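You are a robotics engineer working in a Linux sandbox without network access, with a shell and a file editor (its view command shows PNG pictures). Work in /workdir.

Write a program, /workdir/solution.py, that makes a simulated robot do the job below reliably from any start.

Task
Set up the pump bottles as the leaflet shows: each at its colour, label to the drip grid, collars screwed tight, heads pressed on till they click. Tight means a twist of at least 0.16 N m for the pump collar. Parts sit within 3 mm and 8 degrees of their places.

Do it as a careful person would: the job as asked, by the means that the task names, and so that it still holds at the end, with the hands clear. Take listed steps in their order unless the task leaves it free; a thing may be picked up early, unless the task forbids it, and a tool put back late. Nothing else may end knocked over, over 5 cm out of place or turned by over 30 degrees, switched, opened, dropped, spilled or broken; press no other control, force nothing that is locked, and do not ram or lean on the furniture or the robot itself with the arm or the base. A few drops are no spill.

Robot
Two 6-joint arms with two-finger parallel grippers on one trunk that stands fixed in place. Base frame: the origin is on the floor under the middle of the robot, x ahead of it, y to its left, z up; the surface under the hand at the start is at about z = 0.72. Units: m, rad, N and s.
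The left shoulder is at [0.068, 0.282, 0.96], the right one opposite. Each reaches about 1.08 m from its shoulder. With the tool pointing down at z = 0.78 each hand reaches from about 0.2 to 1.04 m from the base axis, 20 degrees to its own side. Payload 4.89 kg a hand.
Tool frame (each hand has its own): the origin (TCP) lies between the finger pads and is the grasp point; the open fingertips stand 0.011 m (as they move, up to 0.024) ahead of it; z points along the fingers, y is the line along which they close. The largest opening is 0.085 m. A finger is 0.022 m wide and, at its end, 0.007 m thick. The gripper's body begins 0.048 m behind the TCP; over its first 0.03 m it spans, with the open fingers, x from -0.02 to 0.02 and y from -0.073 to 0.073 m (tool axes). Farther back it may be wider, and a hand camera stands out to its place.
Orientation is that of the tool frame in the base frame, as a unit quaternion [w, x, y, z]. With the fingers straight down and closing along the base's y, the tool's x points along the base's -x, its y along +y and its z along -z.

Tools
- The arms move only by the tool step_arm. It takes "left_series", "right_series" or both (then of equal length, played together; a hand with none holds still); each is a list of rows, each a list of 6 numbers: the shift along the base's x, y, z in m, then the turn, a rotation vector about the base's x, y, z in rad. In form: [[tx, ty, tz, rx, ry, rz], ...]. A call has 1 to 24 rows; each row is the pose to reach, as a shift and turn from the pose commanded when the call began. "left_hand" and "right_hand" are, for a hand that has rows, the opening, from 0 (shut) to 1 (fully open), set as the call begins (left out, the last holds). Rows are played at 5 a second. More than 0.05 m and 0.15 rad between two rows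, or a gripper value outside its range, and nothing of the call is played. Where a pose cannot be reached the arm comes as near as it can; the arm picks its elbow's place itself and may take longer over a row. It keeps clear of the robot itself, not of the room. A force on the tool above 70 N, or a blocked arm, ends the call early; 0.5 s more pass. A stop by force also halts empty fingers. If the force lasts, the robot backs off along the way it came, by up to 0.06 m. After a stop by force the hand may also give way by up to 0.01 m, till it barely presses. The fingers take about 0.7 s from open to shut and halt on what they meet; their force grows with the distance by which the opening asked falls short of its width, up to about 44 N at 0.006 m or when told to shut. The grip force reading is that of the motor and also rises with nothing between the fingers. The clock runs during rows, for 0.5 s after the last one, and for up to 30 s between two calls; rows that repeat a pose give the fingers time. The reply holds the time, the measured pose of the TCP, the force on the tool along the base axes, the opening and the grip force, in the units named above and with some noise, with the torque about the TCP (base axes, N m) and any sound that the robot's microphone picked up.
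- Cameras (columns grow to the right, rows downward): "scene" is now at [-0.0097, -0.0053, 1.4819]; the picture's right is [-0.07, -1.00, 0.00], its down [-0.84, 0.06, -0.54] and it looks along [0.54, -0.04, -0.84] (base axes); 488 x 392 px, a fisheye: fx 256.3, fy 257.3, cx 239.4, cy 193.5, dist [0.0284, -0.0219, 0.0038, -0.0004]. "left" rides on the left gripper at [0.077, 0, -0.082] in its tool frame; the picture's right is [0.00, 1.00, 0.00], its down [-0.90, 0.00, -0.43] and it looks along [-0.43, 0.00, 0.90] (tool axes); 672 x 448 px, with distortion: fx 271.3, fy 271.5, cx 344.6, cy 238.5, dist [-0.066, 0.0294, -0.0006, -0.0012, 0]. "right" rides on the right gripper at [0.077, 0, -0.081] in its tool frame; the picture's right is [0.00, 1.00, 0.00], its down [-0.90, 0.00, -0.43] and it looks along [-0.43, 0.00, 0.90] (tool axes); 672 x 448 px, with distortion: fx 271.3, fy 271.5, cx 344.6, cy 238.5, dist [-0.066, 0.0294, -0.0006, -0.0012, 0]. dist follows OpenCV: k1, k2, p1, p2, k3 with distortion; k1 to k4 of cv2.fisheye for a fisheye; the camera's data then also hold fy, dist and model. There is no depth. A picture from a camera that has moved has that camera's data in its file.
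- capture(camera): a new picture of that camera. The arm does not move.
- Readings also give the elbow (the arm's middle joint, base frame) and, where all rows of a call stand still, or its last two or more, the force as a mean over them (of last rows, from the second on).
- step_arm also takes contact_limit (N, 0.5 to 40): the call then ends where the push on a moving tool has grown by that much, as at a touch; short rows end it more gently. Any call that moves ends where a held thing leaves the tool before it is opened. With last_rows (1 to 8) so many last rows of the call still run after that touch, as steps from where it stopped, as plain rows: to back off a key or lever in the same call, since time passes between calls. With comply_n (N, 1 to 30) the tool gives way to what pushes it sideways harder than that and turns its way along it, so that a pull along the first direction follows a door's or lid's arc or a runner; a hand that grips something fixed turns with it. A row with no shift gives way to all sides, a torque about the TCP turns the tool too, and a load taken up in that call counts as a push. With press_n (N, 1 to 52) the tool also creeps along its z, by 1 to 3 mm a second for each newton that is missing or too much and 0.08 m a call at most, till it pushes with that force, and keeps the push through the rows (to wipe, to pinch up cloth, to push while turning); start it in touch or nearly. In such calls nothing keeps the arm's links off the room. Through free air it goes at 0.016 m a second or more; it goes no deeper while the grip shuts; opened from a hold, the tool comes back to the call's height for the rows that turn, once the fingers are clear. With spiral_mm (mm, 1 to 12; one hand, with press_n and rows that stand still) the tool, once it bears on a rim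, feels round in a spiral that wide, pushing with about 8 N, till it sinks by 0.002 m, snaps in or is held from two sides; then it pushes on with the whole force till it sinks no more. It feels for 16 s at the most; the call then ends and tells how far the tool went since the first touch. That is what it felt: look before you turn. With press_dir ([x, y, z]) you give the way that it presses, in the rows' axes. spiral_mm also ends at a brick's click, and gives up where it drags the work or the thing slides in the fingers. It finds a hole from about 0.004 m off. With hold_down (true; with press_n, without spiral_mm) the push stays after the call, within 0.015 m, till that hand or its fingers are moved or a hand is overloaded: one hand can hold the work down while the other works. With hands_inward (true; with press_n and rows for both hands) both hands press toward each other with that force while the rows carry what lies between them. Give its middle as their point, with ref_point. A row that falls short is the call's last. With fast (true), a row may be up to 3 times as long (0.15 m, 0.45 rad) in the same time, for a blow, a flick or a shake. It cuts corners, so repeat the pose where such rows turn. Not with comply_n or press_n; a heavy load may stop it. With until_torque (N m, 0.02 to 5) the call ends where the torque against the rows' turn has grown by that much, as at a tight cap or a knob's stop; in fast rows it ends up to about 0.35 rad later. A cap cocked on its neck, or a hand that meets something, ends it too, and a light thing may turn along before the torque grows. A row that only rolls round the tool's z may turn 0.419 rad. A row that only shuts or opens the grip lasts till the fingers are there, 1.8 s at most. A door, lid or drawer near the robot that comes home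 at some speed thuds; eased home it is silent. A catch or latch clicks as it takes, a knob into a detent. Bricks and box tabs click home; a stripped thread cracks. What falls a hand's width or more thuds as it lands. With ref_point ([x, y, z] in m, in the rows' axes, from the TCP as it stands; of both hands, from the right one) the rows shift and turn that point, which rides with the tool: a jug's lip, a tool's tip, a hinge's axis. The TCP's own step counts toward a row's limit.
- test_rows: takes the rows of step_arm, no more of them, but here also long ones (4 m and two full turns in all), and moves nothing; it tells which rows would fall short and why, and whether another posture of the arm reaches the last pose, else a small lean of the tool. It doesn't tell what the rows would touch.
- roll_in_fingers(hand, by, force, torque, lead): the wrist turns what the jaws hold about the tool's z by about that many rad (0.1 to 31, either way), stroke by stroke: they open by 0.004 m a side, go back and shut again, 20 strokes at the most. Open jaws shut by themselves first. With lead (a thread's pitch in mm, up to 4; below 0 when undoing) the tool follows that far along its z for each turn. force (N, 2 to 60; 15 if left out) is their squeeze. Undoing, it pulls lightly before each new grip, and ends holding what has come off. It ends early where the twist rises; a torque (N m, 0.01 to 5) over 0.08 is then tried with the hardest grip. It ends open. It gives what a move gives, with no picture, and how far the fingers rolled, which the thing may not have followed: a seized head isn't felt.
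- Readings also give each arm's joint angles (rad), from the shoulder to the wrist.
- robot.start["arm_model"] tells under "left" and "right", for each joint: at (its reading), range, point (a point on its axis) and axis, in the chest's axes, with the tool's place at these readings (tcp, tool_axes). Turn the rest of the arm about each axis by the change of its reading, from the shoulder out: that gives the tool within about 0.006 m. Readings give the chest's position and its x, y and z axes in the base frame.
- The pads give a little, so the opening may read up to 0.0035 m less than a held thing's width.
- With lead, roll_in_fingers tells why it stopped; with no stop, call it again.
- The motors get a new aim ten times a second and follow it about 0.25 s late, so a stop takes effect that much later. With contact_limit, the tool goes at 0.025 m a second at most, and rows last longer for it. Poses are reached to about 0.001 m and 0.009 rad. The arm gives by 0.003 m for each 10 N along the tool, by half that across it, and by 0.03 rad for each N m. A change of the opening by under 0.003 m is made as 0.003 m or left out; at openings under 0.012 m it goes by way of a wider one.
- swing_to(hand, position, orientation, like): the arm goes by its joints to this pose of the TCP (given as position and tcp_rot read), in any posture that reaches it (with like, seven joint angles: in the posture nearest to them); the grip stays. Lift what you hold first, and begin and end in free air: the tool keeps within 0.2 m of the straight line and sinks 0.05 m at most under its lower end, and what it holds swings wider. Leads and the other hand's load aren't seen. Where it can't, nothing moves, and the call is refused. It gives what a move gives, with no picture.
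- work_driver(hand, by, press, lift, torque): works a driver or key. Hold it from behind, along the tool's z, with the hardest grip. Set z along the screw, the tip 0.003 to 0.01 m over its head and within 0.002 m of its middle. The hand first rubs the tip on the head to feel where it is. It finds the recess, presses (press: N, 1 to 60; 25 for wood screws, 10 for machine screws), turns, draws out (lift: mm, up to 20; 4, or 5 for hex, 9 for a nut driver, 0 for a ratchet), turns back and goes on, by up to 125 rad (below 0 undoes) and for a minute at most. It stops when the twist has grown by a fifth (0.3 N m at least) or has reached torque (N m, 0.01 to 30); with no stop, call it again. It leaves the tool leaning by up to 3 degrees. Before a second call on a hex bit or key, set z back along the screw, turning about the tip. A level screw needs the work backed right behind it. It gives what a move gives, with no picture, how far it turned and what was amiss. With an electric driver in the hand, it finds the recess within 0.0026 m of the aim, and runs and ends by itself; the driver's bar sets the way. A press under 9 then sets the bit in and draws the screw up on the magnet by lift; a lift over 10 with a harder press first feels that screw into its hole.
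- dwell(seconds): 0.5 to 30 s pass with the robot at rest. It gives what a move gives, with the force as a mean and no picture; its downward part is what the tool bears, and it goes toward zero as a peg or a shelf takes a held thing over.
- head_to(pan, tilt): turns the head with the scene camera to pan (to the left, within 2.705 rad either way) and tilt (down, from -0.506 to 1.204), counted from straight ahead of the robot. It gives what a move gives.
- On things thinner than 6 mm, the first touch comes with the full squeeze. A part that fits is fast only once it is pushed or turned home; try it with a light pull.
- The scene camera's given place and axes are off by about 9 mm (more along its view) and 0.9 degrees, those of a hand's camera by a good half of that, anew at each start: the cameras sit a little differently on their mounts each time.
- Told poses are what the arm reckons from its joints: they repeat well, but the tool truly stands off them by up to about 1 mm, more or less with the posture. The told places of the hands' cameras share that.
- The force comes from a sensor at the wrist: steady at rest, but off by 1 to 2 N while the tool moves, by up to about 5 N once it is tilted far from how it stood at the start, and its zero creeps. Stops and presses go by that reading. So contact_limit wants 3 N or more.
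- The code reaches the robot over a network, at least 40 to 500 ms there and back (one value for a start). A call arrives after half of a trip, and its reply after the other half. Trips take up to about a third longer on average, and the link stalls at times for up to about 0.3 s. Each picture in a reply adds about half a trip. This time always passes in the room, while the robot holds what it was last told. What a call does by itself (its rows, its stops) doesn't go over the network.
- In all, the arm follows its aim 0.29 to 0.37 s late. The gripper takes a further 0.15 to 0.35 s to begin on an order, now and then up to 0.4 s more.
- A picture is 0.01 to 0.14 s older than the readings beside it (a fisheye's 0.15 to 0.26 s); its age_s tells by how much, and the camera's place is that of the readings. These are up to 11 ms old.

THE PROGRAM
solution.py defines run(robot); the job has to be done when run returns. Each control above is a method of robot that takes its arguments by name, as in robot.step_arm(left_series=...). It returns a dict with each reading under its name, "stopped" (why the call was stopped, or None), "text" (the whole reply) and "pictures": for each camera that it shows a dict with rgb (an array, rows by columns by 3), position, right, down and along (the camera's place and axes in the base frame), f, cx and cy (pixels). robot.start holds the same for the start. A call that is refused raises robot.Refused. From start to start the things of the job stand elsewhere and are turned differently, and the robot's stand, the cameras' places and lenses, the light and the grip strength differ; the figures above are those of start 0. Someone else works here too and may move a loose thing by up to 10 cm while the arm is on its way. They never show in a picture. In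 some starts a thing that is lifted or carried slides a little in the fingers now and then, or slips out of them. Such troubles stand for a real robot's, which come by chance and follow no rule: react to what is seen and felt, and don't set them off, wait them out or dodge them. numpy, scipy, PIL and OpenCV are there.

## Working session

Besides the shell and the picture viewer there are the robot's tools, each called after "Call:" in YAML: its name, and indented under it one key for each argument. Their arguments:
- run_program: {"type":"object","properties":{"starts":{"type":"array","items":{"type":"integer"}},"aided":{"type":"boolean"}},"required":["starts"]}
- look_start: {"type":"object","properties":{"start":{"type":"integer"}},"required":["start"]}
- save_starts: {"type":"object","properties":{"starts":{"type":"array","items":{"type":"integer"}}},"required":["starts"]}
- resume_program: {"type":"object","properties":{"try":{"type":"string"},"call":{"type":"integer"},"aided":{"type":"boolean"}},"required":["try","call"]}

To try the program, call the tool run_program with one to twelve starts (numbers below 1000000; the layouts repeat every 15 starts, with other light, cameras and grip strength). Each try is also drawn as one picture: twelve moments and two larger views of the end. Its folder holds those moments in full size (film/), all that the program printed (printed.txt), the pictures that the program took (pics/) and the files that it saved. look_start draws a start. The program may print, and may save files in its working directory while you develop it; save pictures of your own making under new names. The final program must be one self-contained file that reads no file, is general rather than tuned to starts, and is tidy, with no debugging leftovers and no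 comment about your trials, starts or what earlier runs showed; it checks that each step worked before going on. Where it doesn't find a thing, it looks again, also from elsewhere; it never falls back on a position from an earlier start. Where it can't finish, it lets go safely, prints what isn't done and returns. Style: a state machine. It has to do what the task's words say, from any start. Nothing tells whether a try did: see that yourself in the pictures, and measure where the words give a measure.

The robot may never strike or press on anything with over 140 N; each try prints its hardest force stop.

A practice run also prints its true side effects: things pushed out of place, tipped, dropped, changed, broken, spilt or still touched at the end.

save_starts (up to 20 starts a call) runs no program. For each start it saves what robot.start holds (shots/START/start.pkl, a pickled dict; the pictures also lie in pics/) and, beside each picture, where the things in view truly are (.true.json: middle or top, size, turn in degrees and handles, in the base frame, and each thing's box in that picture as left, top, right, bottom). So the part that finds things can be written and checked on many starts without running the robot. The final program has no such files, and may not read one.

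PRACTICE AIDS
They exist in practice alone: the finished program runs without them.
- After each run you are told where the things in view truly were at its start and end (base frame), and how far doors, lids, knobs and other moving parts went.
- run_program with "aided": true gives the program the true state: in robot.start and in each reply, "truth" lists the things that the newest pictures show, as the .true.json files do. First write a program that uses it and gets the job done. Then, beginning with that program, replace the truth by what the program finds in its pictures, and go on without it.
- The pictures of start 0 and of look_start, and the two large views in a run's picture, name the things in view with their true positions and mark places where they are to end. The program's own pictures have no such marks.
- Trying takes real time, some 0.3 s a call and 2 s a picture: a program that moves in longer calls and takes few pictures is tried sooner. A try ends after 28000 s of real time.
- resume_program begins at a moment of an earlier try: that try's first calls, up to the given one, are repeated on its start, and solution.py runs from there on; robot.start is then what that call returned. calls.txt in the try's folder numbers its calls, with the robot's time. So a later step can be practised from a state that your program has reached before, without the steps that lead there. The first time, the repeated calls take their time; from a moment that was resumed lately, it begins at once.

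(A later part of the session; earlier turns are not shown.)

```bash
cd /workdir && cat dev/exp1.py dev/util.py dev/dims.py dev/mont.py
```

```text
def truth(robot):
    T={}
    for t in robot.start['truth']: T.setdefault(t['name'],[]).append(t)
    return T
def tp(t,z): return Pose.upright(*t['centre'][:2],z,t['yaw']*DEG)
def planar(pose,yaw=True): return [slide(EX,5*MM),slide(EY,5*MM),slide(EZ,0.3*MM)]+([swing(EZ,pose.p,3*DEG)] if yaw else [])
def fmt(p): return '%s yaw %.2f lean %.2f'%((p.p*1e3).round(2),p.yaw/DEG,p.lean/DEG)
def rep(n,f): print('  fit',n,fmt(f.pose),'n',f.count,'sup %.2f sc %.2f'%(f.support,f.scatter))
def stretch(T):
    z=T.R[:,2]; w=T.p-z*0.242-np.array([0.06,0.42,0.96])
    r=np.hypot(w[0],w[1]); az=np.arctan2(w[1],w[0])+np.arcsin(0.134/r)
    a=np.array([-np.sin(az),np.cos(az),0]); e=unit(np.cross(z,a)); v=w-e*0.1
    return np.linalg.norm(v-a*(v@a))
class X:
    def __init__(s,robot):
        s.r=robot; s.a=Arm(robot,'left')
    def say(s,n):
        r=s.a.reply; extra=[l for l in r['text'].split('\n') if not l.startswith(('left_','right_','chest','head pan','clock','left joints','right joints'))]
        print(n,'t',r['clock'],'p',(s.a.reading('position')*1e3).round(1),'F',r['left_ft_force'],'T',r['left_ft_torque'],'o',r['left_opening'],'g',r['left_gripper_force'],r['stopped'] or '',extra or '')
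    def vp(s,t,az,tilt,d,up=8):
        R=tool_axes(az,tilt); c=Pose((0,0,0),R)@s.a.told_mount; ax=c.R@np.array([0,-np.sin(up*DEG),np.cos(up*DEG)])
        return Pose(np.array(t)-ax*d-c.p,R)
    def travel(s,T,z=0.93,**k):
        a=s.a; up=lambda P:Pose([*P.p[:2],max(P.p[2],z)],P.R)
        a.move(up(a.pose),up(T),T,**k)
    def calib(s,S):
        V=[]
        for az,tilt in((-90,0),(-25,25),(45,0),(-25,-10)):
            s.a.move(s.vp(S.at((0,0,0.025)),az*DEG,tilt*DEG,0.22),rest=2); V.append(s.a.look())
        f=fit_shape(STAND,S,V,planar(S),(10,8,6,4,3,2,1.5,1.5),mount_spread=np.r_[[5*MM]*3,[1*DEG]*3]); rep('stand',f)
        s.a.mount=f.mount; print('mount',(f.mount.p*1e3).round(2),(turn_of(f.mount.R)/DEG).round(2)); return f.pose
    def held(s,shape,inhand,v,name,grip):
        P=s.a.pose@inhand; T=s.a.pose
        fr=[slide(T.R[:,0],2*MM),slide(T.R[:,1],1*MM),slide(T.R[:,2],2*MM),swing(T.R[:,1],P.at(grip),3*DEG),swing(P.R[:,2],P.p,1*DEG),swing(T.R[:,0],P.at(grip),0.5*DEG)]
        f=fit_shape(shape,P,[v],fr,(8,5,3,2,1.5)); d=inhand.inverse()@s.a.pose.inverse()@f.pose
        print('  held',name,'d',(d.p*1e3).round(2),(turn_of(d.R)/DEG).round(2),'n',f.count,'sup %.2f'%f.support)
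        return s.a.pose.inverse()@f.pose
def run(robot):
    x=X(robot); a=x.a; T=truth(robot)
    r=Arm(robot,'right'); r.move(Pose([0.35,-0.55,1.1],r.pose.R))
    S=x.calib(tp(T['bamboo bottle stand'][0],TABLE_Z))
    placed=[]
    # grid
    G=tp(T['drip grid'][0],TRAY_Z); G=Pose.upright(*G.p,wrap(G.yaw+135*DEG,np.pi)-135*DEG)
    for tilt in np.arange(0,30,2)*DEG:
        R=tool_axes(G.yaw+np.pi,tilt); g=Pose(G.at((0,0,0.007))+EZ*0.008*np.sin(tilt)-R[:,2]*fingertip(0.036),R)
        if stretch(g.raised(0.08))<0.803: break
    x.travel(g.raised(0.07)); v=a.look(); f=fit_shape(GRID,G,[v],planar(G),(3,2,1.5)); rep('grid',f); G=f.pose
    R=tool_axes(G.yaw+np.pi,tilt); g=Pose(G.at((0,0,0.007))+EZ*0.008*np.sin(tilt)-R[:,2]*fingertip(0.036),R)
    a.move(g,opening=0.052,stride=0.02); x.say('at grid'); v=a.look(); f=fit_shape(GRID,G,[v],planar(G),(3,2,1.5)); rep('grid',f)
    inh=a.pose.inverse()@f.pose; a.set_fingers(0); x.say('shut'); inh=x.held(GRID,inh,a.look(),'grid',(0,0,.01))
    a.move(a.pose.raised(0.05),stride=0.02); x.say('lift'); inh=x.held(GRID,inh,a.look(),'grid',(0,0,.01))
    seat=lambda S:S@Pose(np.array([0,GRID_Y,STAND_FLOOR])*MM)
    x.travel((seat(S)@inh.inverse()).raised(0.025),z=0.85); x.say('over'); v=a.look(); inh=x.held(GRID,inh,v,'grid',(0,0,.01))
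    f=fit_shape(STAND,S,[v],planar(S),screens=[(GRID,a.pose@inh)]); rep('stand',f); S=f.pose
    g=seat(S)@inh.inverse(); a.move(g.raised(0.009)); a.move(g.raised(-0.004),stride=0.002,contact_limit=4); x.say('down'); print('   rel',(a.pose.p-g.p)*1e3)
    a.set_fingers(0.046); a.move(a.pose.raised(0.07)); v=a.look(); f=fit_shape(GRID,seat(S),[v],planar(seat(S))+[slide(EZ,3*MM)],(3,2,1.5)); rep('grid',f); print('   in stand',fmt(S.inverse()@f.pose))
    placed.append((GRID,f.pose))
    B={c:tp(T[c+' bottle'][0],TRAY_Z) for c in('orange','teal','purple')}; slot=dict(teal=0,orange=1,purple=2); PB={}
    for c in list(B):
        P=B.pop(c); az=P.yaw+130*DEG; scr=[(BOTTLE,q) for q in B.values()]
        def grasp(P,tilt):
            R=tool_axes(az,tilt); fw=np.array([np.cos(az),np.sin(az),0])
            tip=P.at((0,0,0.0998))+EZ*(0.0075*np.sin(tilt)+0.004*(1-np.cos(tilt)))+fw*0.009*np.sin(tilt)
            return Pose(tip-R[:,2]*fingertip(0.024),R)
        for tilt in np.arange(20,61,5)*DEG:
            if stretch(grasp(P,tilt).raised(0.04))<0.803: break
        g=grasp(P,tilt); print(c,'tilt',tilt/DEG,stretch(g))
        x.travel(g.shifted(EZ*0.03-g.R[:,2]*0.04),opening=0.05); v=a.look(); f=fit_shape(BOTTLE,P,[v],planar(P),screens=scr); rep(c,f); P=f.pose
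        g=grasp(P,tilt); a.move(g,stride=0.02); x.say('at'); v=a.look(); f=fit_shape(BOTTLE,P,[v],planar(P),(3,2,1.5),screens=scr); rep(c,f)
        inh=a.pose.inverse()@f.pose; a.set_fingers(0); x.say('shut'); inh=x.held(BOTTLE,inh,a.look(),c,(0,0,.107))
        a.move(a.pose.shifted(EZ*0.04),stride=0.02); x.say('lift'); inh=x.held(BOTTLE,inh,a.look(),c,(0,0,.107))
        seat=lambda S:S@Pose(np.array([POCKET_X[slot[c]],POCKET_Y,STAND_FLOOR])*MM)
        g=seat(S)@inh.inverse(); a.move(a.pose.shifted([-0.06,0,0.09]),g.raised(0.13),g.raised(0.04),rest=2); x.say('over'); v=a.look(); inh=x.held(BOTTLE,inh,v,c,(0,0,.107))
        f=fit_shape(STAND,S,[v],planar(S),screens=placed+[(BOTTLE,a.pose@inh)]); rep('stand',f); S=f.pose
        g=seat(S)@inh.inverse(); a.move(g.raised(0.033)); a.move(g.raised(-0.004),stride=0.003,contact_limit=4); x.say('down'); print('   rel',(a.pose.p-g.p)*1e3)
        a.set_fingers(0.04); a.move(a.pose.shifted(EZ*0.04-g.R[:,2]*0.03)); v=a.look(); f=fit_shape(BOTTLE,seat(S),[v],planar(seat(S))+[slide(EZ,3*MM)],screens=placed+[(STAND,S)]); print('   in stand',fmt(S.inverse()@f.pose),f.support)
        placed.append((BOTTLE,f.pose)); PB[slot[c]]=f.pose
    def top_grasp(P,az,tipz,w): return Pose(P.at((0,0,tipz))+EZ*fingertip(w),tool_axes(az))
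    def pick(shape,P,az,tipz,w,name,yaw=False,scr=()):
        g=top_grasp(P,az,tipz,w); x.travel(g.raised(0.045),opening=w+0.02); v=a.look(); f=fit_shape(shape,P,[v],planar(P,yaw),screens=scr); rep(name,f); P=f.pose
        g=top_grasp(P,az,tipz,w); a.move(g,stride=0.02); x.say('at'); v=a.look(); f=fit_shape(shape,P,[v],planar(P,yaw),(3,2,1.5),screens=scr); rep(name,f)
        inh=a.pose.inverse()@f.pose; a.set_fingers(0); x.say('shut'); x.held(shape,inh,a.look(),name,(0,0,.01)); inh.p[1]=0
        return inh
    az=S.yaw+90*DEG; rack=Shape(); rack.block((-40,-20,-12),(40,20,-0.1))
    for k in range(3):
        P=tp(T['pump insert'][k],RACK_Z); scr=[(rack,P.raised(-0.0015))]; P=Pose.upright(*P.p,S.yaw)
        inh=pick(INSERT,P,az,0.0045,0.014,'insert',scr=scr)
        a.move(a.pose.raised(0.105),stride=0.02); x.say('lift'); x.held(INSERT,inh,a.look(),'insert',(0,0,.01))
        g=Pose.upright(*PB[k].at((0,0,0.114)),S.yaw)@inh.inverse(); a.move(a.pose.raised(0.03),g.raised(0.1),rest=2); x.say('over'); v=a.look(); x.held(INSERT,inh,v,'insert',(0,0,.01))
        f=fit_shape(BOTTLE,PB[k],[v],planar(PB[k]),screens=[(STAND,S),(INSERT,a.pose@inh)]); rep('bottle',f); rep('was',Fit(PB[k],0,0,0,0))
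        a.move(g.raised(0.04),stride=0.01); a.look(); a.move(g.raised(-0.004),stride=0.004,contact_limit=4); x.say('down'); print('   rel',(a.pose.p-g.p)*1e3)
        a.set_fingers(0.03); a.move(a.pose.raised(0.05)); v=a.look(); P=g@inh; f=fit_shape(INSERT,P,[v],planar(P,False)+[slide(EZ,2*MM)],screens=[(BOTTLE,PB[k].raised(-.0015))]); print('   on bottle',fmt(PB[k].inverse()@f.pose),f.support)
    for k in range(3):
        P=Pose.upright(*tp(T['pump collar'][k],TRAY_Z).p,S.yaw); inh=pick(COLLAR,P,az,0.002,0.032,'collar')
        a.move(a.pose.raised(0.03),stride=0.02); x.say('lift'); x.held(COLLAR,inh,a.look(),'collar',(0,0,.01))
        g=Pose.upright(*PB[k].at((0,0,0.114)),S.yaw)@inh.inverse(); x.travel(g.raised(0.036),z=0.92,rest=2); x.say('over'); v=a.look(); x.held(COLLAR,inh,v,'collar',(0,0,.01))
        a.move(g.raised(-0.014),stride=0.003,contact_limit=4); x.say('down'); print('   rel',(a.pose.p-g.p)*1e3); a.look()
        for i in range(3):
            a.call('roll_in_fingers',hand='left',by=25,force=20,torque=0.2,lead=2.0+0.5*k); x.say('roll'); print('   rel',(a.pose.p-g.p)*1e3)
            v=a.look(); f=fit_shape(STAND,S,[v],planar(S),screens=placed); rep('stand',f)
            if 'twist' in a.reply['text'] or 'tight' in a.reply['text']: break
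        a.move(a.pose.raised(0.05),opening=0.05); v=a.look(); P=(g@inh).raised(-0.011); f=fit_shape(COLLAR,P,[v],planar(P,False)+[slide(EZ,3*MM)]); print('   on bottle',fmt(PB[k].inverse()@f.pose),f.support)
    for k in range(3):
        P=tp(T['pump head'][k],TRAY_Z); P=Pose(P.at((0,0.0095,0)),P.R); inh=pick(HEAD,P,P.yaw+90*DEG,0.002,0.021,'head',True)
        a.move(a.pose.raised(0.03),stride=0.02); x.say('lift'); x.held(HEAD,inh,a.look(),'head',(0,0,.01))
        g=Pose.upright(*PB[k].at((0,0,0.1443)),S.yaw)@inh.inverse(); x.travel(g.raised(0.008),z=0.93,rest=2); x.say('over'); v=a.look(); x.held(HEAD,inh,v,'head',(0,0,.01))
        a.move(g.raised(-0.014),stride=0.002,contact_limit=4); x.say('down'); print('   rel',(a.pose.p-g.p)*1e3); a.look()
        for n in(10,20,30,40,50):
            a.play([a.pose]*6,press_n=n); x.say('press %d'%n); print('   rel',(a.pose.p-g.p)*1e3)
            if 'click' in a.reply['text']: break
        a.look(); a.set_fingers(0.04); a.move(a.pose.raised(0.05)); v=a.look(); P=(g@inh).raised(-0.011); f=fit_shape(HEAD,P,[v],planar(P)+[slide(EZ,3*MM)]); print('   on bottle',fmt(PB[k].inverse()@f.pose),f.support)
    a.move(x.vp(S.at((0,0.032,0.13)),az,45*DEG,0.17)); a.look(); a.move(a.pose.raised(0.1))
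import json,numpy as np,cv2
from PIL import Image
def load(path):
    d=json.load(open(path.replace('.png','.json'))); d['rgb']=np.array(Image.open(path).convert('RGB'))
    for k in('position','right','down','along','dist'): d[k]=np.array(d[k],float)
    return d
def proj(d,X):
    R=np.stack([d['right'],d['down'],d['along']],1); c=(X-d['position'])@R
    x=c[...,0]/c[...,2]; y=c[...,1]/c[...,2]; r2=x*x+y*y; k1,k2,p1,p2,k3=d['dist']; g=1+r2*(k1+r2*(k2+r2*k3))
    return np.stack([d['f']*(x*g+2*p1*x*y+p2*(r2+2*x*x))+d['cx'],d['fy']*(y*g+p1*(r2+2*y*y)+2*p2*x*y)+d['cy']],-1)
def rect(d,o,ex,ey,rx,ry,s=0.0002,grid=0.01,pf=None):
    a=np.arange(rx[0],rx[1],s); b=np.arange(ry[1],ry[0],-s); A,B=np.meshgrid(a,b)
    X=np.array(o)+A[...,None]*np.array(ex)+B[...,None]*np.array(ey)
    uv=(pf(X) if pf else proj(d,X)).astype('f4')
    im=cv2.remap(d['rgb'],uv[...,0],uv[...,1],cv2.INTER_CUBIC).copy()
    if grid:
        for v in np.arange(np.ceil(rx[0]/grid),rx[1]/grid)*grid:
            c=int(round((v-rx[0])/s)); im[::4,min(c,im.shape[1]-1)]=(255,0,0); cv2.putText(im,'%d'%round(v*1000),(c+2,12),0,0.4,(255,0,255))
        for v in np.arange(np.ceil(ry[0]/grid),ry[1]/grid)*grid:
            c=int(round((ry[1]-v)/s)); im[min(c,im.shape[0]-1),::4]=(255,0,0); cv2.putText(im,'%d'%round(v*1000),(2,c-2),0,0.4,(255,0,255))
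    return im
def save(p,im): Image.fromarray(im).save(p)
import sys
exec(open('/workdir/src/a_geom.py').read()); exec(open('/workdir/src/c_view.py').read())
from util import load,save,rect
def draw(view,items,scale=3,crop=None,reach=None):
    im=cv2.resize(view.rgb.astype('u1'),None,fx=scale,fy=scale,interpolation=cv2.INTER_CUBIC); allp=[]
    for it in items:
        shape,pose=it[:2]
        pts,px,nr=view.outline(shape,pose,it[2] if len(it)>2 else ())
        if not len(px): continue
        allp.append(px)
        off,st=view.find_edges(px,nr,1.5)
        for p,o,s in zip(px,off,st):
            q=(p+0.5)*scale-0.5
            cv2.circle(im,(int(q[0]*8),int(q[1]*8)),7,(0,255,0) if abs(o)<0.8 and s>7 else (255,0,0),-1,cv2.LINE_AA,3)
    if crop=='auto' and allp:
        a=np.vstack(allp); lo=np.maximum(a.min(0)-12,0).astype(int); hi=(a.max(0)+12).astype(int); crop=(*lo,*hi)
    if crop is not None and crop!='auto': im=im[crop[1]*scale:crop[3]*scale,crop[0]*scale:crop[2]*scale]
    return im
def tile(ims,cols):
    h=max(i.shape[0] for i in ims); w=max(i.shape[1] for i in ims); rows=(len(ims)+cols-1)//cols
    W=np.zeros((rows*h,cols*w,3),'u1')
    for k,i in enumerate(ims): W[(k//cols)*h:(k//cols)*h+i.shape[0],(k%cols)*w:(k%cols)*w+i.shape[1]]=i
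    return W
def fit_dims(objs,dims,free,views,mount,mount_sig=(5e-3,1e-2),iters=(6,4,3,2,2,1.5,1.5),sig=1.0):
    """objs: list of [builder,pose,view idx list,pose sigma6]"""
    dims=dict(dims)
    for reach in iters:
        for v in views: v.camera=v.told@mount
        shapes={o[0]:o[0](dims) for o in objs}
        pert=[{o[0]:o[0]({**dims,k:dims[k]+1e-4}) for o in objs} for k in free]
        N=6+len(free)+6*len(objs); Js=[];rs=[];ws=[]
        for oi,(b,pose,vi,ps) in enumerate(objs):
            for i in vi:
                v=views[i]; sh=shapes[b]; eye=pose.local(v.camera.p)
                P,T=sh.edges(eye); keep=~sh.hides(P,eye,-0.15*MM)&v.sees(pose.at(P),[(shapes[o[0]],o[1]) for j,o in enumerate(objs) if j!=oi])
                if keep.sum()<3: continue
                _,px,nr=v.outline(sh,pose,[(shapes[o[0]],o[1]) for j,o in enumerate(objs) if j!=oi]); off,st=v.find_edges(px,nr,reach)
                P=P[keep]; J=np.zeros((len(P),N)); f=lambda q:np.sum((q-px)*nr,1)
                for k in range(6):
                    e=np.zeros(6); e[k]=1e-6
                    J[:,k]=f(v.project(pose.at(P),v.camera@Pose(e[:3],turn(e[3:]))))/1e-6*mount_sig[k//3]
                    J[:,6+len(free)+6*oi+k]=f(v.project(Pose(pose.p+e[:3],turn(e[3:])@pose.R).at(P)))/1e-6*ps[k]
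                for k in range(len(free)): J[:,6+k]=f(v.project(pose.at(pert[k][b].edges(eye)[0][keep])))/1e-4*sig
                Js.append(J); rs.append(-off); ws.append(np.clip((st-3)/20,0,1))
        J=np.vstack(Js); r=np.concatenate(rs); w0=np.concatenate(ws); x=np.zeros(N)
        for sc in reach*np.array([.8,.6,.4,.3,.25,.25]):
            w=w0/(1+((r+J@x)/sc)**2)**2; x=-np.linalg.solve(J.T*w@J+np.eye(N),J.T*w@r)
        mount=mount@Pose(x[:3]*mount_sig[0],turn(x[3:6]*mount_sig[1]))
        for k,n in enumerate(free): dims[n]+=x[6+k]*sig
        for oi,o in enumerate(objs):
            e=x[6+len(free)+6*oi:][:6]*o[3]; o[1]=Pose(o[1].p+e[:3],turn(e[3:])@o[1].R)
    for v in views: v.camera=v.told@mount
    e=np.abs(r+J@x); print('n',len(e),'inl',(e<0.8).mean().round(2),'rms',np.sqrt(np.mean(e[e<0.8]**2)).round(3),'mount',(mount.p*1e3).round(2),(turn_of(mount.R)/DEG).round(2))
    print({k:round(float(dims[k]),2) for k in free})
    for o in objs: print(o[0].__name__,(o[1].p*1e3).round(2),round(o[1].yaw/DEG,2),round(o[1].lean/DEG,2))
    return dims,mount
def gripper(w):
    s=Shape(); h=w/2
    for sg in(-1,1):
        s.block((-11,min(sg*h,sg*(h+8)),-28),(11,max(sg*h,sg*(h+8)),13))
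        s.block((-14,min(sg*(h+4),sg*(h+18)),-28),(14,max(sg*(h+4),sg*(h+18)),3))
        s.block((-20,min(sg*(h-10),sg*75),-80),(20,max(sg*(h-10),sg*75),-22))
    s.block((-38,-45,-120),(38,45,-65))
    return s
CAM=Pose([0.077,0,-0.0815],Rotation.from_matrix(np.array([[0,1,0],[-0.9026,0,-0.4305],[-0.4305,0,0.9026]]).T).as_matrix())
def mkview(path,mount=Pose(),w=85):
    v=View(load(path),mount); v.screens=[(gripper(w),v.told@CAM.inverse())]; return v
import sys,glob
from PIL import Image, ImageDraw
def mont(files,out,cols=2,scale=1.0,crop=None):
    ims=[]
    for f in files:
        im=Image.open(f).convert('RGB')
        if crop: im=im.crop(crop)
        im=im.resize((int(im.width*scale),int(im.height*scale)),Image.LANCZOS)
        ImageDraw.Draw(im).text((3,3),'/'.join(f.split('/')[-3:]).replace('pics/',''),fill=(255,0,255)); ims.append(im)
    w=max(i.width for i in ims); h=max(i.height for i in ims)
    W=Image.new('RGB',(w*cols,h*((len(ims)+cols-1)//cols)))
    for k,i in enumerate(ims): W.paste(i,((k%cols)*w,(k//cols)*h))
    W.save(out)
if __name__=='__main__':
    out,cols,scale=sys.argv[1],int(sys.argv[2]),float(sys.argv[3]); fs=sys.argv[4:]
    crop=None
    if fs[0].startswith('crop='): crop=tuple(map(int,fs[0][5:].split(','))); fs=fs[1:]
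    mont(fs,out,cols,scale,crop)
```

```bash
cd /workdir && cat runs/008_start13/printed.txt | cut -c1-260 | sed -n 1,220p
```

```text
  fit stand [710.5  115.02 720.07] yaw -114.90 lean 0.00 n 2430 sup 0.89 sc 0.23
mount [-1.46  1.66 -3.3 ] [-0.18 -0.06 -0.89]
  fit grid [889.55 388.39 724.15] yaw -134.62 lean 0.00 n 302 sup 0.98 sc 0.27
at grid t 22.7 p [890.  388.7 754.9] F [0.1, 0.3, 0.0] T [-0.05, 0.01, 0.01] o 0.0524 g 0.1  
  fit grid [889.2  388.5  724.24] yaw -134.59 lean 0.00 n 302 sup 0.94 sc 0.31
shut t 24.4 p [889.9 388.7 755. ] F [0.1, 0.2, -0.7] T [-0.03, 0.01, 0.01] o 0.0361 g 37.7  
  held grid d [-0.3   0.55 -0.31] [0.01 0.21 0.03] n 291 sup 0.93
lift t 26.1 p [889.5 388.6 804.7] F [-1.0, 0.2, -1.3] T [-0.03, -0.12, -0.01] o 0.0 g 26.4 stopped in row 4 (left hand): the held thing left the tool; the commanded pose is now the measured one ['stopped in row 4 (left hand): the held thing left the tool; the 
  held grid d [ 1.2  -0.01  0.64] [ 0.   -0.69 -0.17] n 145 sup 0.35
over t 29.8 p [671.7 134.7 786.1] F [-0.9, 0.4, -0.3] T [-0.05, -0.16, 0.02] o 0.0 g 30.5  
  held grid d [ 0.06  0.5  -0.78] [0.   0.48 0.11] n 144 sup 0.26
  fit stand [710.67 115.07 720.07] yaw -114.90 lean 0.00 n 203 sup 0.95 sc 0.26
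down t 33.6 p [671.7 134.7 758.2] F [-0.6, 0.8, -0.5] T [-0.11, -0.09, 0.01] o 0.0 g 31.4  
   rel [ 0.  0. -4.]
  fit grid [671.83 133.47 732.89] yaw -114.89 lean 0.00 n 302 sup 0.31 sc 0.32
   in stand [ -0.34 -42.97  12.82] yaw 0.01 lean 0.00
orange tilt 20.0 0.6921692496666189
  fit orange [923.68 252.42 724.06] yaw -135.02 lean 0.00 n 245 sup 0.95 sc 0.26
at t 42.7 p [917.6 252.9 849.3] F [-2.7, 1.1, -0.8] T [-0.15, -0.41, -0.03] o 0.0499 g 0.0  
  fit orange [923.71 252.67 724.13] yaw -134.65 lean 0.00 n 234 sup 0.92 sc 0.31
shut t 44.4 p [918.  253.  849.5] F [-2.7, 1.5, -1.2] T [-0.21, -0.43, -0.07] o 0.0235 g 38.0  
  held orange d [ 0.31 -0.27  0.29] [ 0.09  0.32 -0.08] n 188 sup 0.92
lift t 46.2 p [918.4 253.2 889.7] F [-2.6, 1.1, -1.4] T [-0.14, -0.41, -0.07] o 0.0235 g 37.9  
  held orange d [ 0.02 -0.    0.09] [-0.01  0.05 -0.05] n 189 sup 0.94
over t 49.7 p [734.4 100.1 895. ] F [-2.0, 0.8, -1.6] T [-0.08, -0.34, -0.05] o 0.0231 g 38.0  
  held orange d [ 0.04  1.37 -2.51] [ 1.08  0.27 -2.45] n 191 sup 0.77
  fit stand [710.32 114.93 719.88] yaw -114.87 lean 0.00 n 368 sup 0.98 sc 0.20
down t 54.4 p [735.7 100.3 859.9] F [-1.9, 0.5, -0.1] T [-0.04, -0.31, -0.04] o 0.0231 g 37.9 stopped in row 14 (left hand): the force on the tool changed by as much as was asked; the commanded pose now lies on the row's line, as far along as the tool got ["st
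   rel [-0.11191719 -0.16370384  1.56228839]
   in stand [-0.14 32.16 12.18] yaw -1.37 lean 0.00 0.8851674641148325
teal tilt 20.0 0.7341748078719964
  fit teal [974.94 304.4  724.05] yaw -134.58 lean 0.00 n 245 sup 0.94 sc 0.32
at t 62.3 p [969.4 304.8 849. ] F [-2.2, 1.3, -0.7] T [-0.17, -0.34, -0.04] o 0.0504 g 0.1  
  fit teal [974.9  304.66 724.27] yaw -134.51 lean 0.00 n 234 sup 0.87 sc 0.32
shut t 64.0 p [969.4 305.  849.1] F [-2.2, 1.3, -0.9] T [-0.18, -0.34, -0.05] o 0.0235 g 38.4  
  held teal d [0.21 0.05 0.19] [ 0.08  0.08 -0.11] n 188 sup 0.90
lift t 65.8 p [969.4 305.  888.7] F [-1.5, 0.9, -2.2] T [-0.13, -0.31, -0.07] o 0.0235 g 37.8  
  held teal d [-0.02 -0.05 -0.12] [-0.11 -0.08  0.04] n 189 sup 0.86
over t 69.4 p [765.9 167.9 896.1] F [-2.7, 1.2, -1.2] T [-0.15, -0.42, -0.08] o 0.0235 g 37.7  
  held teal d [-0.15  0.11 -0.19] [-0.02 -0.   -0.01] n 189 sup 0.86
  fit stand [710.33 114.95 719.9 ] yaw -114.86 lean 0.00 n 210 sup 0.96 sc 0.21
down t 74.1 p [765.9 168.2 857.3] F [-2.0, 0.8, 0.2] T [-0.1, -0.34, -0.06] o 0.0235 g 37.8 stopped in row 14 (left hand): the force on the tool changed by as much as was asked; the commanded pose now lies on the row's line, as far along as the tool got ["stop
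   rel [0.37921507 0.13692874 1.32309198]
   in stand [-75.23  32.17  11.47] yaw -0.44 lean 0.00 0.8221153846153846
purple tilt 20.0 0.7802121642064912
  fit purple [1026.    356.12  724.07] yaw -135.26 lean 0.00 n 245 sup 0.90 sc 0.28
at t 81.9 p [1020.5  356.4  848.9] F [-2.5, 0.9, -0.9] T [-0.14, -0.38, -0.04] o 0.0504 g 0.0  
  fit purple [1026.02  356.35  724.05] yaw -134.59 lean 0.00 n 234 sup 0.87 sc 0.31
shut t 83.7 p [1020.5  356.5  849.2] F [-1.6, 0.9, -0.1] T [-0.15, -0.26, -0.06] o 0.0235 g 37.8  
  held purple d [-0.4   0.12 -0.28] [-0.1   0.34 -0.02] n 188 sup 0.84
lift t 85.2 p [1020.6  356.2  889.2] F [-2.2, 1.2, -1.4] T [-0.17, -0.37, -0.07] o 0.0 g 30.6 stopped in row 4 (left hand): the held thing left the tool; the commanded pose is now the measured one ['stopped in row 4 (left hand): the held thing left the tool; t
  held purple d [1.26 0.14 1.36] [-0.61 -0.7  -0.23] n 134 sup 0.32
over t 90.0 p [701.   32.9 894.4] F [-2.3, 1.5, -0.6] T [-0.17, -0.34, -0.09] o 0.0 g 30.6  
  held purple d [ 4.85 -6.26 -0.15] [-2.92 -2.28  0.19] n 134 sup 0.25
  fit stand [710.34 114.99 719.9 ] yaw -114.87 lean 0.00 n 296 sup 0.91 sc 0.24
down t 95.0 p [701.   32.8 850.8] F [-2.7, -0.2, -0.3] T [0.03, -0.38, -0.02] o 0.0 g 30.6  
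   rel [ 0.  0. -4.]
   in stand [76.63 30.42 10.55] yaw 0.22 lean 0.00 0.178743961352657
  fit insert [ 568.29 -101.45  813.02] yaw -114.87 lean 0.00 n 118 sup 0.80 sc 0.25
at t 102.6 p [ 568.1 -100.9  841.5] F [-1.1, 0.5, -0.7] T [-0.07, -0.17, 0.01] o 0.0341 g 0.1  
  fit insert [ 568.49 -101.4   813.02] yaw -114.87 lean 0.00 n 133 sup 0.84 sc 0.32
shut t 104.4 p [ 568.  -100.9  841.5] F [-1.1, 0.3, -0.5] T [-0.04, -0.17, 0.01] o 0.0141 g 38.0  
  held insert d [ 0.04 -0.29 -0.36] [-1.16 -0.1  -0.  ] n 111 sup 0.80
lift t 106.7 p [ 567.8 -101.1  947. ] F [-0.4, 0.2, -0.2] T [-0.01, -0.07, 0.0] o 0.0141 g 37.7  
  held insert d [ 0.06 -0.44 -0.14] [-1.38  0.02 -0.01] n 110 sup 0.84
over t 110.1 p [771.  170.1 973.4] F [-1.2, -0.7, -1.5] T [0.08, -0.2, 0.01] o 0.0141 g 37.9  
  held insert d [ 0.09  0.47 -0.63] [-0.22 -0.04 -0.  ] n 110 sup 0.85
  fit bottle [771.1  169.12 731.41] yaw -115.32 lean 0.00 n 219 sup 1.00 sc 0.26
  fit was [771.14 169.68 731.37] yaw -115.29 lean 0.00 n 0 sup 0.00 sc 0.00
down t 115.8 p [771.3 169.9 874.6] F [-0.7, 0.4, -0.5] T [-0.02, -0.12, 0.01] o 0.0141 g 37.9 stopped in row 12 (left hand): the force on the tool changed by as much as was asked; the commanded pose now lies on the row's line, as far along as the tool got ["st
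   rel [ 0.2287527  -0.02773897  0.80891969]
   on bottle [  0.12  -0.59 115.74] yaw 0.43 lean 0.00 0.9152542372881356
  fit insert [ 522.27 -147.42  813.03] yaw -114.87 lean 0.00 n 118 sup 0.75 sc 0.21
at t 124.4 p [ 522.  -147.4  841.1] F [0.1, -0.4, -0.3] T [0.06, 0.0, 0.02] o 0.0343 g 0.1  
  fit insert [ 522.17 -147.29  813.04] yaw -114.87 lean 0.00 n 135 sup 0.93 sc 0.29
shut t 126.1 p [ 522.  -147.4  841.2] F [0.1, -0.5, -0.3] T [0.08, -0.01, 0.02] o 0.0141 g 37.9  
  held insert d [ 0.17 -0.32 -0.48] [-1.09  0.04 -0.  ] n 111 sup 0.82
lift t 128.5 p [ 521.7 -147.3  946.4] F [-0.2, 0.9, -1.0] T [-0.12, -0.03, -0.02] o 0.0141 g 37.8  
  held insert d [ 0.13 -0.03 -0.44] [-0.6   0.02 -0.  ] n 110 sup 0.85
over t 131.8 p [740.2 102.1 974.5] F [-0.6, 0.3, -0.9] T [-0.05, -0.12, -0.01] o 0.0141 g 38.4  
  held insert d [ 0.1   0.17 -0.62] [-0.49  0.   -0.  ] n 110 sup 0.85
  fit bottle [739.45 101.62 732.09] yaw -116.58 lean 0.00 n 217 sup 0.97 sc 0.27
  fit was [739.56 101.53 732.06] yaw -116.24 lean 0.00 n 0 sup 0.00 sc 0.00
down t 137.6 p [739.5 100.7 874.3] F [-1.4, 0.6, 1.4] T [-0.07, -0.18, 0.02] o 0.0141 g 38.1 stopped in row 12 (left hand): the force on the tool changed by as much as was asked; the commanded pose now lies on the row's line, as far along as the tool got ["sto
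   rel [ 0.05607376 -0.88996307  0.2250981 ]
   on bottle [  0.6   -0.27 115.28] yaw 1.37 lean 0.00 0.8559322033898306
  fit insert [ 476.27 -193.26  813.04] yaw -114.87 lean 0.00 n 118 sup 0.96 sc 0.27
at t 146.1 p [ 476.1 -194.   841.9] F [-0.7, -0.1, -0.5] T [0.0, -0.1, 0.01] o 0.0343 g 0.2  
  fit insert [ 476.38 -193.23  813.08] yaw -114.87 lean 0.00 n 133 sup 0.92 sc 0.35
shut t 147.8 p [ 476.  -194.1  841.9] F [-0.5, -0.1, -0.7] T [0.01, -0.08, 0.01] o 0.0141 g 38.1  
  held insert d [ 0.62 -0.17 -0.04] [-0.32  0.04 -0.  ] n 112 sup 0.73
lift t 150.2 p [ 475.9 -193.7  946.7] F [-1.2, 0.5, 0.5] T [-0.07, -0.17, 0.0] o 0.0141 g 37.9  
  held insert d [ 0.11 -0.12 -0.23] [-0.67 -0.01 -0.  ] n 112 sup 0.85
over t 153.6 p [706.4  33.1 973.2] F [-1.2, 0.0, -1.1] T [0.0, -0.18, 0.0] o 0.0141 g 38.3  
  held insert d [ 0.11  0.39 -0.45] [0.02 0.01 0.  ] n 111 sup 0.81
  fit bottle [704.49  32.08 730.45] yaw -115.01 lean 0.00 n 215 sup 0.26 sc 0.33
  fit was [705.72  32.67 730.45] yaw -114.64 lean 0.00 n 0 sup 0.00 sc 0.00
down t 159.6 p [706.1  32.7 869.1] F [-0.8, 0.1, -0.1] T [0.0, -0.12, 0.0] o 0.0141 g 37.5  
   rel [ 0.  0. -4.]
   on bottle [  0.36  -1.35 114.01] yaw -0.22 lean 0.00 0.09322033898305085
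  fit collar [506.87 -35.72 724.04] yaw -114.87 lean 0.00 n 96 sup 0.96 sc 0.19
at t 167.6 p [506.5 -35.1 748.7] F [-1.0, 0.2, -0.8] T [-0.02, -0.15, 0.01] o 0.0524 g 0.1  
  fit collar [506.8  -35.57 724.05] yaw -114.87 lean 0.00 n 96 sup 0.95 sc 0.30
shut t 169.3 p [506.4 -35.2 749.1] F [-0.7, 0.6, 0.0] T [-0.07, -0.1, 0.0] o 0.0317 g 37.7  
  held collar d [-0.16  0.22 -0.47] [ 0.29  0.01 -0.  ] n 85 sup 0.93
lift t 170.8 p [507.1 -35.4 779.4] F [-0.8, 0.4, -1.0] T [-0.05, -0.12, -0.01] o 0.0317 g 37.7  
  held collar d [ 0.11 -0.19 -0.02] [-0.63 -0.05  0.  ] n 86 sup 0.90
over t 175.0 p [770.9 169.8 905.6] F [-0.9, 0.3, -0.4] T [-0.04, -0.13, 0.01] o 0.0312 g 37.9  
  held collar d [ 0.03 -0.02  0.46] [-0.76  0.01 -0.  ] n 84 sup 0.87
down t 178.9 p [771.  169.8 867.2] F [-1.6, 1.0, 0.1] T [-0.14, -0.22, 0.01] o 0.0312 g 37.7 stopped in row 16 (left hand): the force on the tool changed by as much as was asked; the commanded pose now lies on the row's line, as far along as the tool got ["sto
   rel [ 0.25725169 -0.07197786 -2.60500862]
roll t 249.2 p [770.7 169.8 860.3] F [-0.8, 0.5, 0.3] T [-0.06, -0.13, 0.01] o 0.0475 g 0.0  ['fingers rolled: 18.151', 'strokes: 7']
   rel [-0.04274831 -0.07197786 -9.50500862]
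  fit stand [710.35 115.01 719.93] yaw -114.96 lean 0.00 n 129 sup 0.84 sc 0.33
roll t 273.9 p [771.7 170.  860.6] F [-1.2, 0.9, -0.7] T [-0.13, -0.18, 0.01] o 0.0475 g 0.0 the twist at the wrist rose to the torque asked for ['fingers rolled: 0.663', 'strokes: 2', 'stopped: the twist at the wrist rose to the torque asked for']
   rel [ 0.95725169  0.12802214 -9.20500862]
  fit stand [708.66 117.07 719.99] yaw -117.11 lean 0.00 n 251 sup 0.73 sc 0.26
   on bottle [  0.28   0.6  103.27] yaw 0.43 lean 0.00 0.6145833333333334
  fit collar [459.07 -83.95 724.05] yaw -114.87 lean 0.00 n 96 sup 0.97 sc 0.20
at t 281.5 p [458.8 -83.4 749. ] F [-1.6, 0.0, -0.4] T [0.0, -0.24, 0.03] o 0.0504 g 0.1  
  fit collar [459.02 -83.85 724.07] yaw -114.87 lean 0.00 n 96 sup 0.96 sc 0.29
shut t 283.9 p [458.8 -83.3 749.1] F [-1.2, 0.0, -0.5] T [0.02, -0.18, 0.03] o 0.0319 g 37.3  
  held collar d [-0.21  0.09 -0.23] [ 0.1 -0.   0. ] n 86 sup 0.97
lift t 285.5 p [458.5 -83.2 779.4] F [-1.0, 0.2, -1.0] T [-0.02, -0.15, -0.01] o 0.0317 g 36.1  
  held collar d [ 0.13 -0.14  0.02] [-0.56 -0.04  0.  ] n 86 sup 0.87
over t 289.6 p [739.5 100.9 906.7] F [-0.2, 0.0, -0.4] T [0.01, -0.06, 0.01] o 0.0317 g 36.4  
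  held collar d [-0.01 -0.22 -0.04] [-0.76  0.03 -0.  ] n 84 sup 0.86
down t 293.5 p [738.8 101.8 868.5] F [-1.0, 0.5, 0.8] T [-0.01, -0.07, 0.01] o 0.0317 g 35.7 stopped in row 16 (left hand): the force on the tool changed by as much as was asked; the commanded pose now lies on the row's line, as far along as the tool got ["sto
   rel [-0.60615973  0.18313431 -2.56900275]
roll t 363.8 p [737.8 103.2 861.1] F [-0.9, -0.2, -0.6] T [0.04, -0.14, 0.02] o 0.0475 g 0.2  ['fingers rolled: 18.151', 'strokes: 7']
   rel [-1.60615973  1.58313431 -9.96900275]
  fit stand [710.38 115.02 719.9 ] yaw -115.82 lean 0.00 n 120 sup 0.51 sc 0.39
roll t 388.5 p [737.4 103.1 860.8] F [-1.7, 0.3, -0.8] T [-0.05, -0.27, 0.01] o 0.0475 g 0.1 the twist at the wrist rose to the torque asked for ['fingers rolled: 0.663', 'strokes: 2', 'stopped: the twist at the wrist rose to the torque asked for']
   rel [ -2.00615973   1.48313431 -10.26900275]
  fit stand [712.48 116.69 719.9 ] yaw -115.79 lean 0.00 n 303 sup 0.30 sc 0.42
   on bottle [  0.49  -2.98 103.4 ] yaw 1.37 lean 0.00 0.6145833333333334
  fit collar [ 410.51 -132.    724.01] yaw -114.87 lean 0.00 n 96 sup 0.98 sc 0.19
at t 396.2 p [ 410.7 -132.3  749.2] F [-0.8, -0.6, -0.5] T [0.09, -0.14, 0.03] o 0.0504 g 0.2  
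  fit collar [ 410.91 -132.03  724.06] yaw -114.87 lean 0.00 n 96 sup 0.98 sc 0.28
shut t 398.7 p [ 410.7 -132.2  749.2] F [-0.5, -0.8, -0.3] T [0.11, -0.1, 0.03] o 0.0319 g 37.2  
  held collar d [ 0.38  0.09 -0.09] [ 0.21 -0.01  0.  ] n 86 sup 0.93
lift t 400.2 p [ 410.7 -132.4  778.7] F [-1.3, 0.4, -1.7] T [-0.05, -0.21, 0.0] o 0.0319 g 38.0  
  held collar d [0.06 0.   0.  ] [-0.25 -0.03 -0.  ] n 86 sup 0.88
over t 404.4 p [706.   32.6 906.3] F [-0.7, -0.2, -0.6] T [0.02, -0.12, 0.03] o 0.0319 g 38.0  
  held collar d [ 0.02 -0.18  0.37] [-0.27  0.   -0.  ] n 86 sup 0.85
down t 408.9 p [706.1  32.8 855.5] F [-1.0, 0.4, -1.5] T [-0.04, -0.17, 0.02] o 0.0319 g 37.4  
   rel [  0.   0. -14.]
roll t 432.1 p [706.3  32.7 851.3] F [-1.6, 0.8, -0.5] T [-0.1, -0.24, 0.01] o 0.0 g 30.4 the grip shut on nothing ['fingers rolled: 2.618', 'strokes: 2', 'stopped: the grip shut on nothing']
   rel [ 4.02477772e-01 -1.73530277e-02 -1.83798898e+01]
  fit stand [710.13 115.64 719.89] yaw -116.88 lean 0.00 n 331 sup 0.31 sc 0.43
roll t 434.6 p [706.3  32.7 851.3] F [-1.7, 0.8, -0.3] T [-0.11, -0.27, 0.02] o 0.0 g 30.8 the jaws are shut, and hold nothing ['fingers rolled: 0.0', 'strokes: 0', 'stopped: the jaws are shut, and hold nothing']
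   rel [ 4.02477772e-01 -1.73530277e-02 -1.83798898e+01]
  fit stand [710.58 115.06 719.87] yaw -116.35 lean 0.00 n 309 sup 0.26 sc 0.42
roll t 437.1 p [706.3  32.7 851.3] F [-1.7, 0.6, -0.4] T [-0.08, -0.26, 0.01] o 0.0 g 30.7 the jaws are shut, and hold nothing ['fingers rolled: 0.0', 'strokes: 0', 'stopped: the jaws are shut, and hold nothing']
   rel [ 4.02477772e-01 -1.73530277e-02 -1.83798898e+01]
  fit stand [710.96 114.78 719.9 ] yaw -115.97 lean 0.00 n 307 sup 0.31 sc 0.43
   on bottle [  1.55  -0.24 102.99] yaw -0.22 lean 0.00 0.15625
  fit head [457.3   13.61 723.99] yaw -135.11 lean 0.00 n 102 sup 0.75 sc 0.26
at t 444.0 p [456.7  13.7 750. ] F [-0.8, 0.9, 0.4] T [-0.13, -0.14, 0.02] o 0.0405 g 0.0  
  fit head [457.47  13.91 723.98] yaw -134.88 lean 0.00 n 103 sup 0.66 sc 0.34
shut t 445.7 p [456.8  13.7 749.9] F [-0.7, 0.9, 0.4] T [-0.12, -0.13, 0.03] o 0.0209 g 37.4  
  held head d [ 0.2  -0.02  0.06] [ 0.27 -0.02 -0.23] n 62 sup 0.65
lift t 447.2 p [456.9  13.8 780.2] F [-0.6, -0.9, -1.1] T [0.15, -0.1, -0.02] o 0.0209 g 37.9  
  held head d [0.08 0.02 0.06] [ 0.5  -0.   -0.05] n 62 sup 0.69
over t 451.4 p [770.3 169.5 909.3] F [-1.3, -0.1, -0.2] T [0.01, -0.22, 0.01] o 0.0209 g 37.9  
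  held head d [ 0.08 -0.08 -0.08] [-2.09 -0.05 -0.1 ] n 62 sup 0.77
down t 453.3 p [770.5 169.4 902.7] F [-0.2, -0.3, 0.1] T [0.04, -0.06, 0.02] o 0.0209 g 37.7 stopped in row 6 (left hand): the force on the tool changed by as much as was asked; the commanded pose now lies on the row's line, as far along as the tool got ["stop
   rel [-0.30775163 -0.26405245  1.1401797 ]
press 10 t 455.4 p [771.2 169.1 899.7] F [0.4, -1.0, 9.7] T [-0.04, -0.17, 0.01] o 0.0209 g 37.7  
   rel [ 0.39224837 -0.56405245 -1.8598203 ]
press 20 t 457.4 p [772.3 168.6 897.6] F [-0.1, -1.2, 18.9] T [-0.03, -0.19, 0.02] o 0.0209 g 37.3  
   rel [ 1.49224837 -1.06405245 -3.9598203 ]
press 30 t 459.4 p [772.5 168.8 893.6] F [-1.0, -0.4, 30.0] T [0.03, -0.18, 0.02] o 0.0209 g 37.9  ['heard: snap']
   rel [ 1.69224837 -0.86405245 -7.9598203 ]
press 40 t 461.3 p [772.4 168.6 880.1] F [-1.9, 1.2, 29.6] T [-0.1, -0.22, 0.02] o 0.0209 g 37.9  
   rel [  1.59224837  -1.06405245 -21.4598203 ]
press 50 t 463.3 p [772.6 168.7 874.9] F [-3.9, -0.6, 50.9] T [-0.05, 0.22, 0.02] o 0.0205 g 37.8  
   rel [  1.79224837  -0.96405245 -26.6598203 ]
   on bottle [-9.0000e-02  2.8200e+00  1.3622e+02] yaw 0.08 lean 0.00 0.7669902912621359
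  fit head [409.08 -34.26 723.98] yaw -135.05 lean 0.00 n 102 sup 0.75 sc 0.31
at t 473.2 p [408.7 -33.9 750. ] F [-0.5, -0.2, -0.5] T [0.02, -0.1, 0.02] o 0.0405 g 0.1  
  fit head [409.22 -34.47 723.98] yaw -135.36 lean 0.00 n 102 sup 0.61 sc 0.33
shut t 475.0 p [408.7 -33.9 750. ] F [-0.5, -0.1, -0.5] T [0.01, -0.1, 0.02] o 0.0209 g 37.5  
  held head d [-0.19 -0.09  0.23] [0.2  0.01 0.15] n 62 sup 0.53
lift t 476.5 p [408.6 -33.7 780. ] F [-1.1, -0.6, -1.2] T [0.1, -0.18, -0.01] o 0.0209 g 37.1  
  held head d [0.05 0.14 0.03] [0.4  0.04 0.42] n 62 sup 0.66
over t 480.7 p [738.9 101.3 910.3] F [-0.7, 0.6, -0.4] T [-0.07, -0.13, 0.02] o 0.0209 g 38.1  
  held head d [0.03 0.3  0.38] [-0.98 -0.01  0.16] n 62 sup 0.63
down t 482.8 p [738.7 101.2 902.3] F [-1.4, 0.5, 0.5] T [-0.03, -0.22, 0.02] o 0.0209 g 37.4 stopped in row 7 (left hand): the force on the tool changed by as much as was asked; the commanded pose now lies on the row's line, as far along as the tool got ["stop
   rel [-0.36373913 -0.56652794 -0.05546713]
press 10 t 485.0 p [739.1 100.9 902.3] F [-2.8, 1.0, 9.5] T [0.0, -0.14, 0.02] o 0.0209 g 38.1  
   rel [ 0.03626087 -0.86652794 -0.05546713]
press 20 t 486.9 p [739.9 100.7 900.9] F [-2.1, 1.8, 19.3] T [0.07, -0.12, 0.01] o 0.0205 g 37.9  
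   rel [ 0.83626087 -1.06652794 -1.45546713]
press 30 t 488.9 p [741.4 100.6 898. ] F [-0.2, 0.5, 27.6] T [0.14, -0.14, 0.01] o 0.0205 g 37.8  
   rel [ 2.33626087 -1.16652794 -4.35546713]
press 40 t 490.9 p [742.1  99.8 889.1] F [-0.1, -0.7, 38.6] T [0.14, -0.12, 0.0] o 0.02 g 37.6  
   rel [  3.03626087  -1.96652794 -13.25546713]
press 50 t 492.9 p [742.6  99.8 886.5] F [-2.2, 0.8, 47.3] T [0.05, -0.1, 0.0] o 0.02 g 37.8  
   rel [  3.53626087  -1.96652794 -15.85546713]
   on bottle [  0.52   0.85 135.03] yaw 1.42 lean 0.00 0.43137254901960786
  fit head [360.93 -82.25 723.99] yaw -135.33 lean 0.00 n 102 sup 0.73 sc 0.36
at t 503.0 p [360.7 -82.9 750.2] F [-0.8, -0.7, -0.4] T [0.1, -0.13, 0.02] o 0.04 g 0.1  
  fit head [360.92 -82.39 723.99] yaw -135.93 lean 0.00 n 102 sup 0.66 sc 0.33
shut t 504.6 p [360.7 -82.9 750.1] F [-1.0, -0.6, -0.5] T [0.09, -0.16, 0.02] o 0.0209 g 37.4  
  held head d [ 0.18 -0.07  0.29] [-0.07 -0.01 -0.01] n 62 sup 0.65
lift t 506.1 p [360.5 -82.5 780.5] F [-0.9, 0.1, -0.6] T [-0.01, -0.16, -0.01] o 0.0209 g 37.8  
  held head d [0.05 0.17 0.12] [0.29 0.04 0.57] n 62 sup 0.65
over t 510.5 p [705.9  32.3 909.2] F [-0.7, -0.2, -1.1] T [0.04, -0.12, 0.02] o 0.0209 g 37.6  
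  held head d [ 0.08  0.13 -0.14] [-2.22  0.    0.48] n 62 sup 0.82
down t 514.1 p [705.5  33.  886.6] F [-1.0, -0.3, -0.6] T [0.06, -0.18, 0.03] o 0.0209 g 37.3  
   rel [  0.   0. -14.]
press 10 t 516.2 p [705.7  32.8 859.6] F [-0.7, -0.2, -0.1] T [0.04, -0.12, 0.03] o 0.0209 g 37.7  
   rel [ -0.06476614   0.10191259 -41.49727538]
press 20 t 518.2 p [705.4  32.5 823.5] F [-0.7, 0.5, 0.1] T [-0.06, -0.11, 0.01] o 0.0209 g 37.8  
   rel [ -0.36476614  -0.19808741 -77.59727538]
press 30 t 520.1 p [705.6  32.5 789.4] F [-1.1, -0.5, 2.6] T [0.11, -0.17, 0.01] o 0.0209 g 38.0  
   rel [  -0.16476614   -0.19808741 -111.69727538]
press 40 t 522.1 p [709.1  31.4 787. ] F [0.6, -0.3, 39.3] T [0.42, -0.04, 0.06] o 0.0209 g 38.1  
   rel [   3.33523386   -1.29808741 -114.09727538]
```

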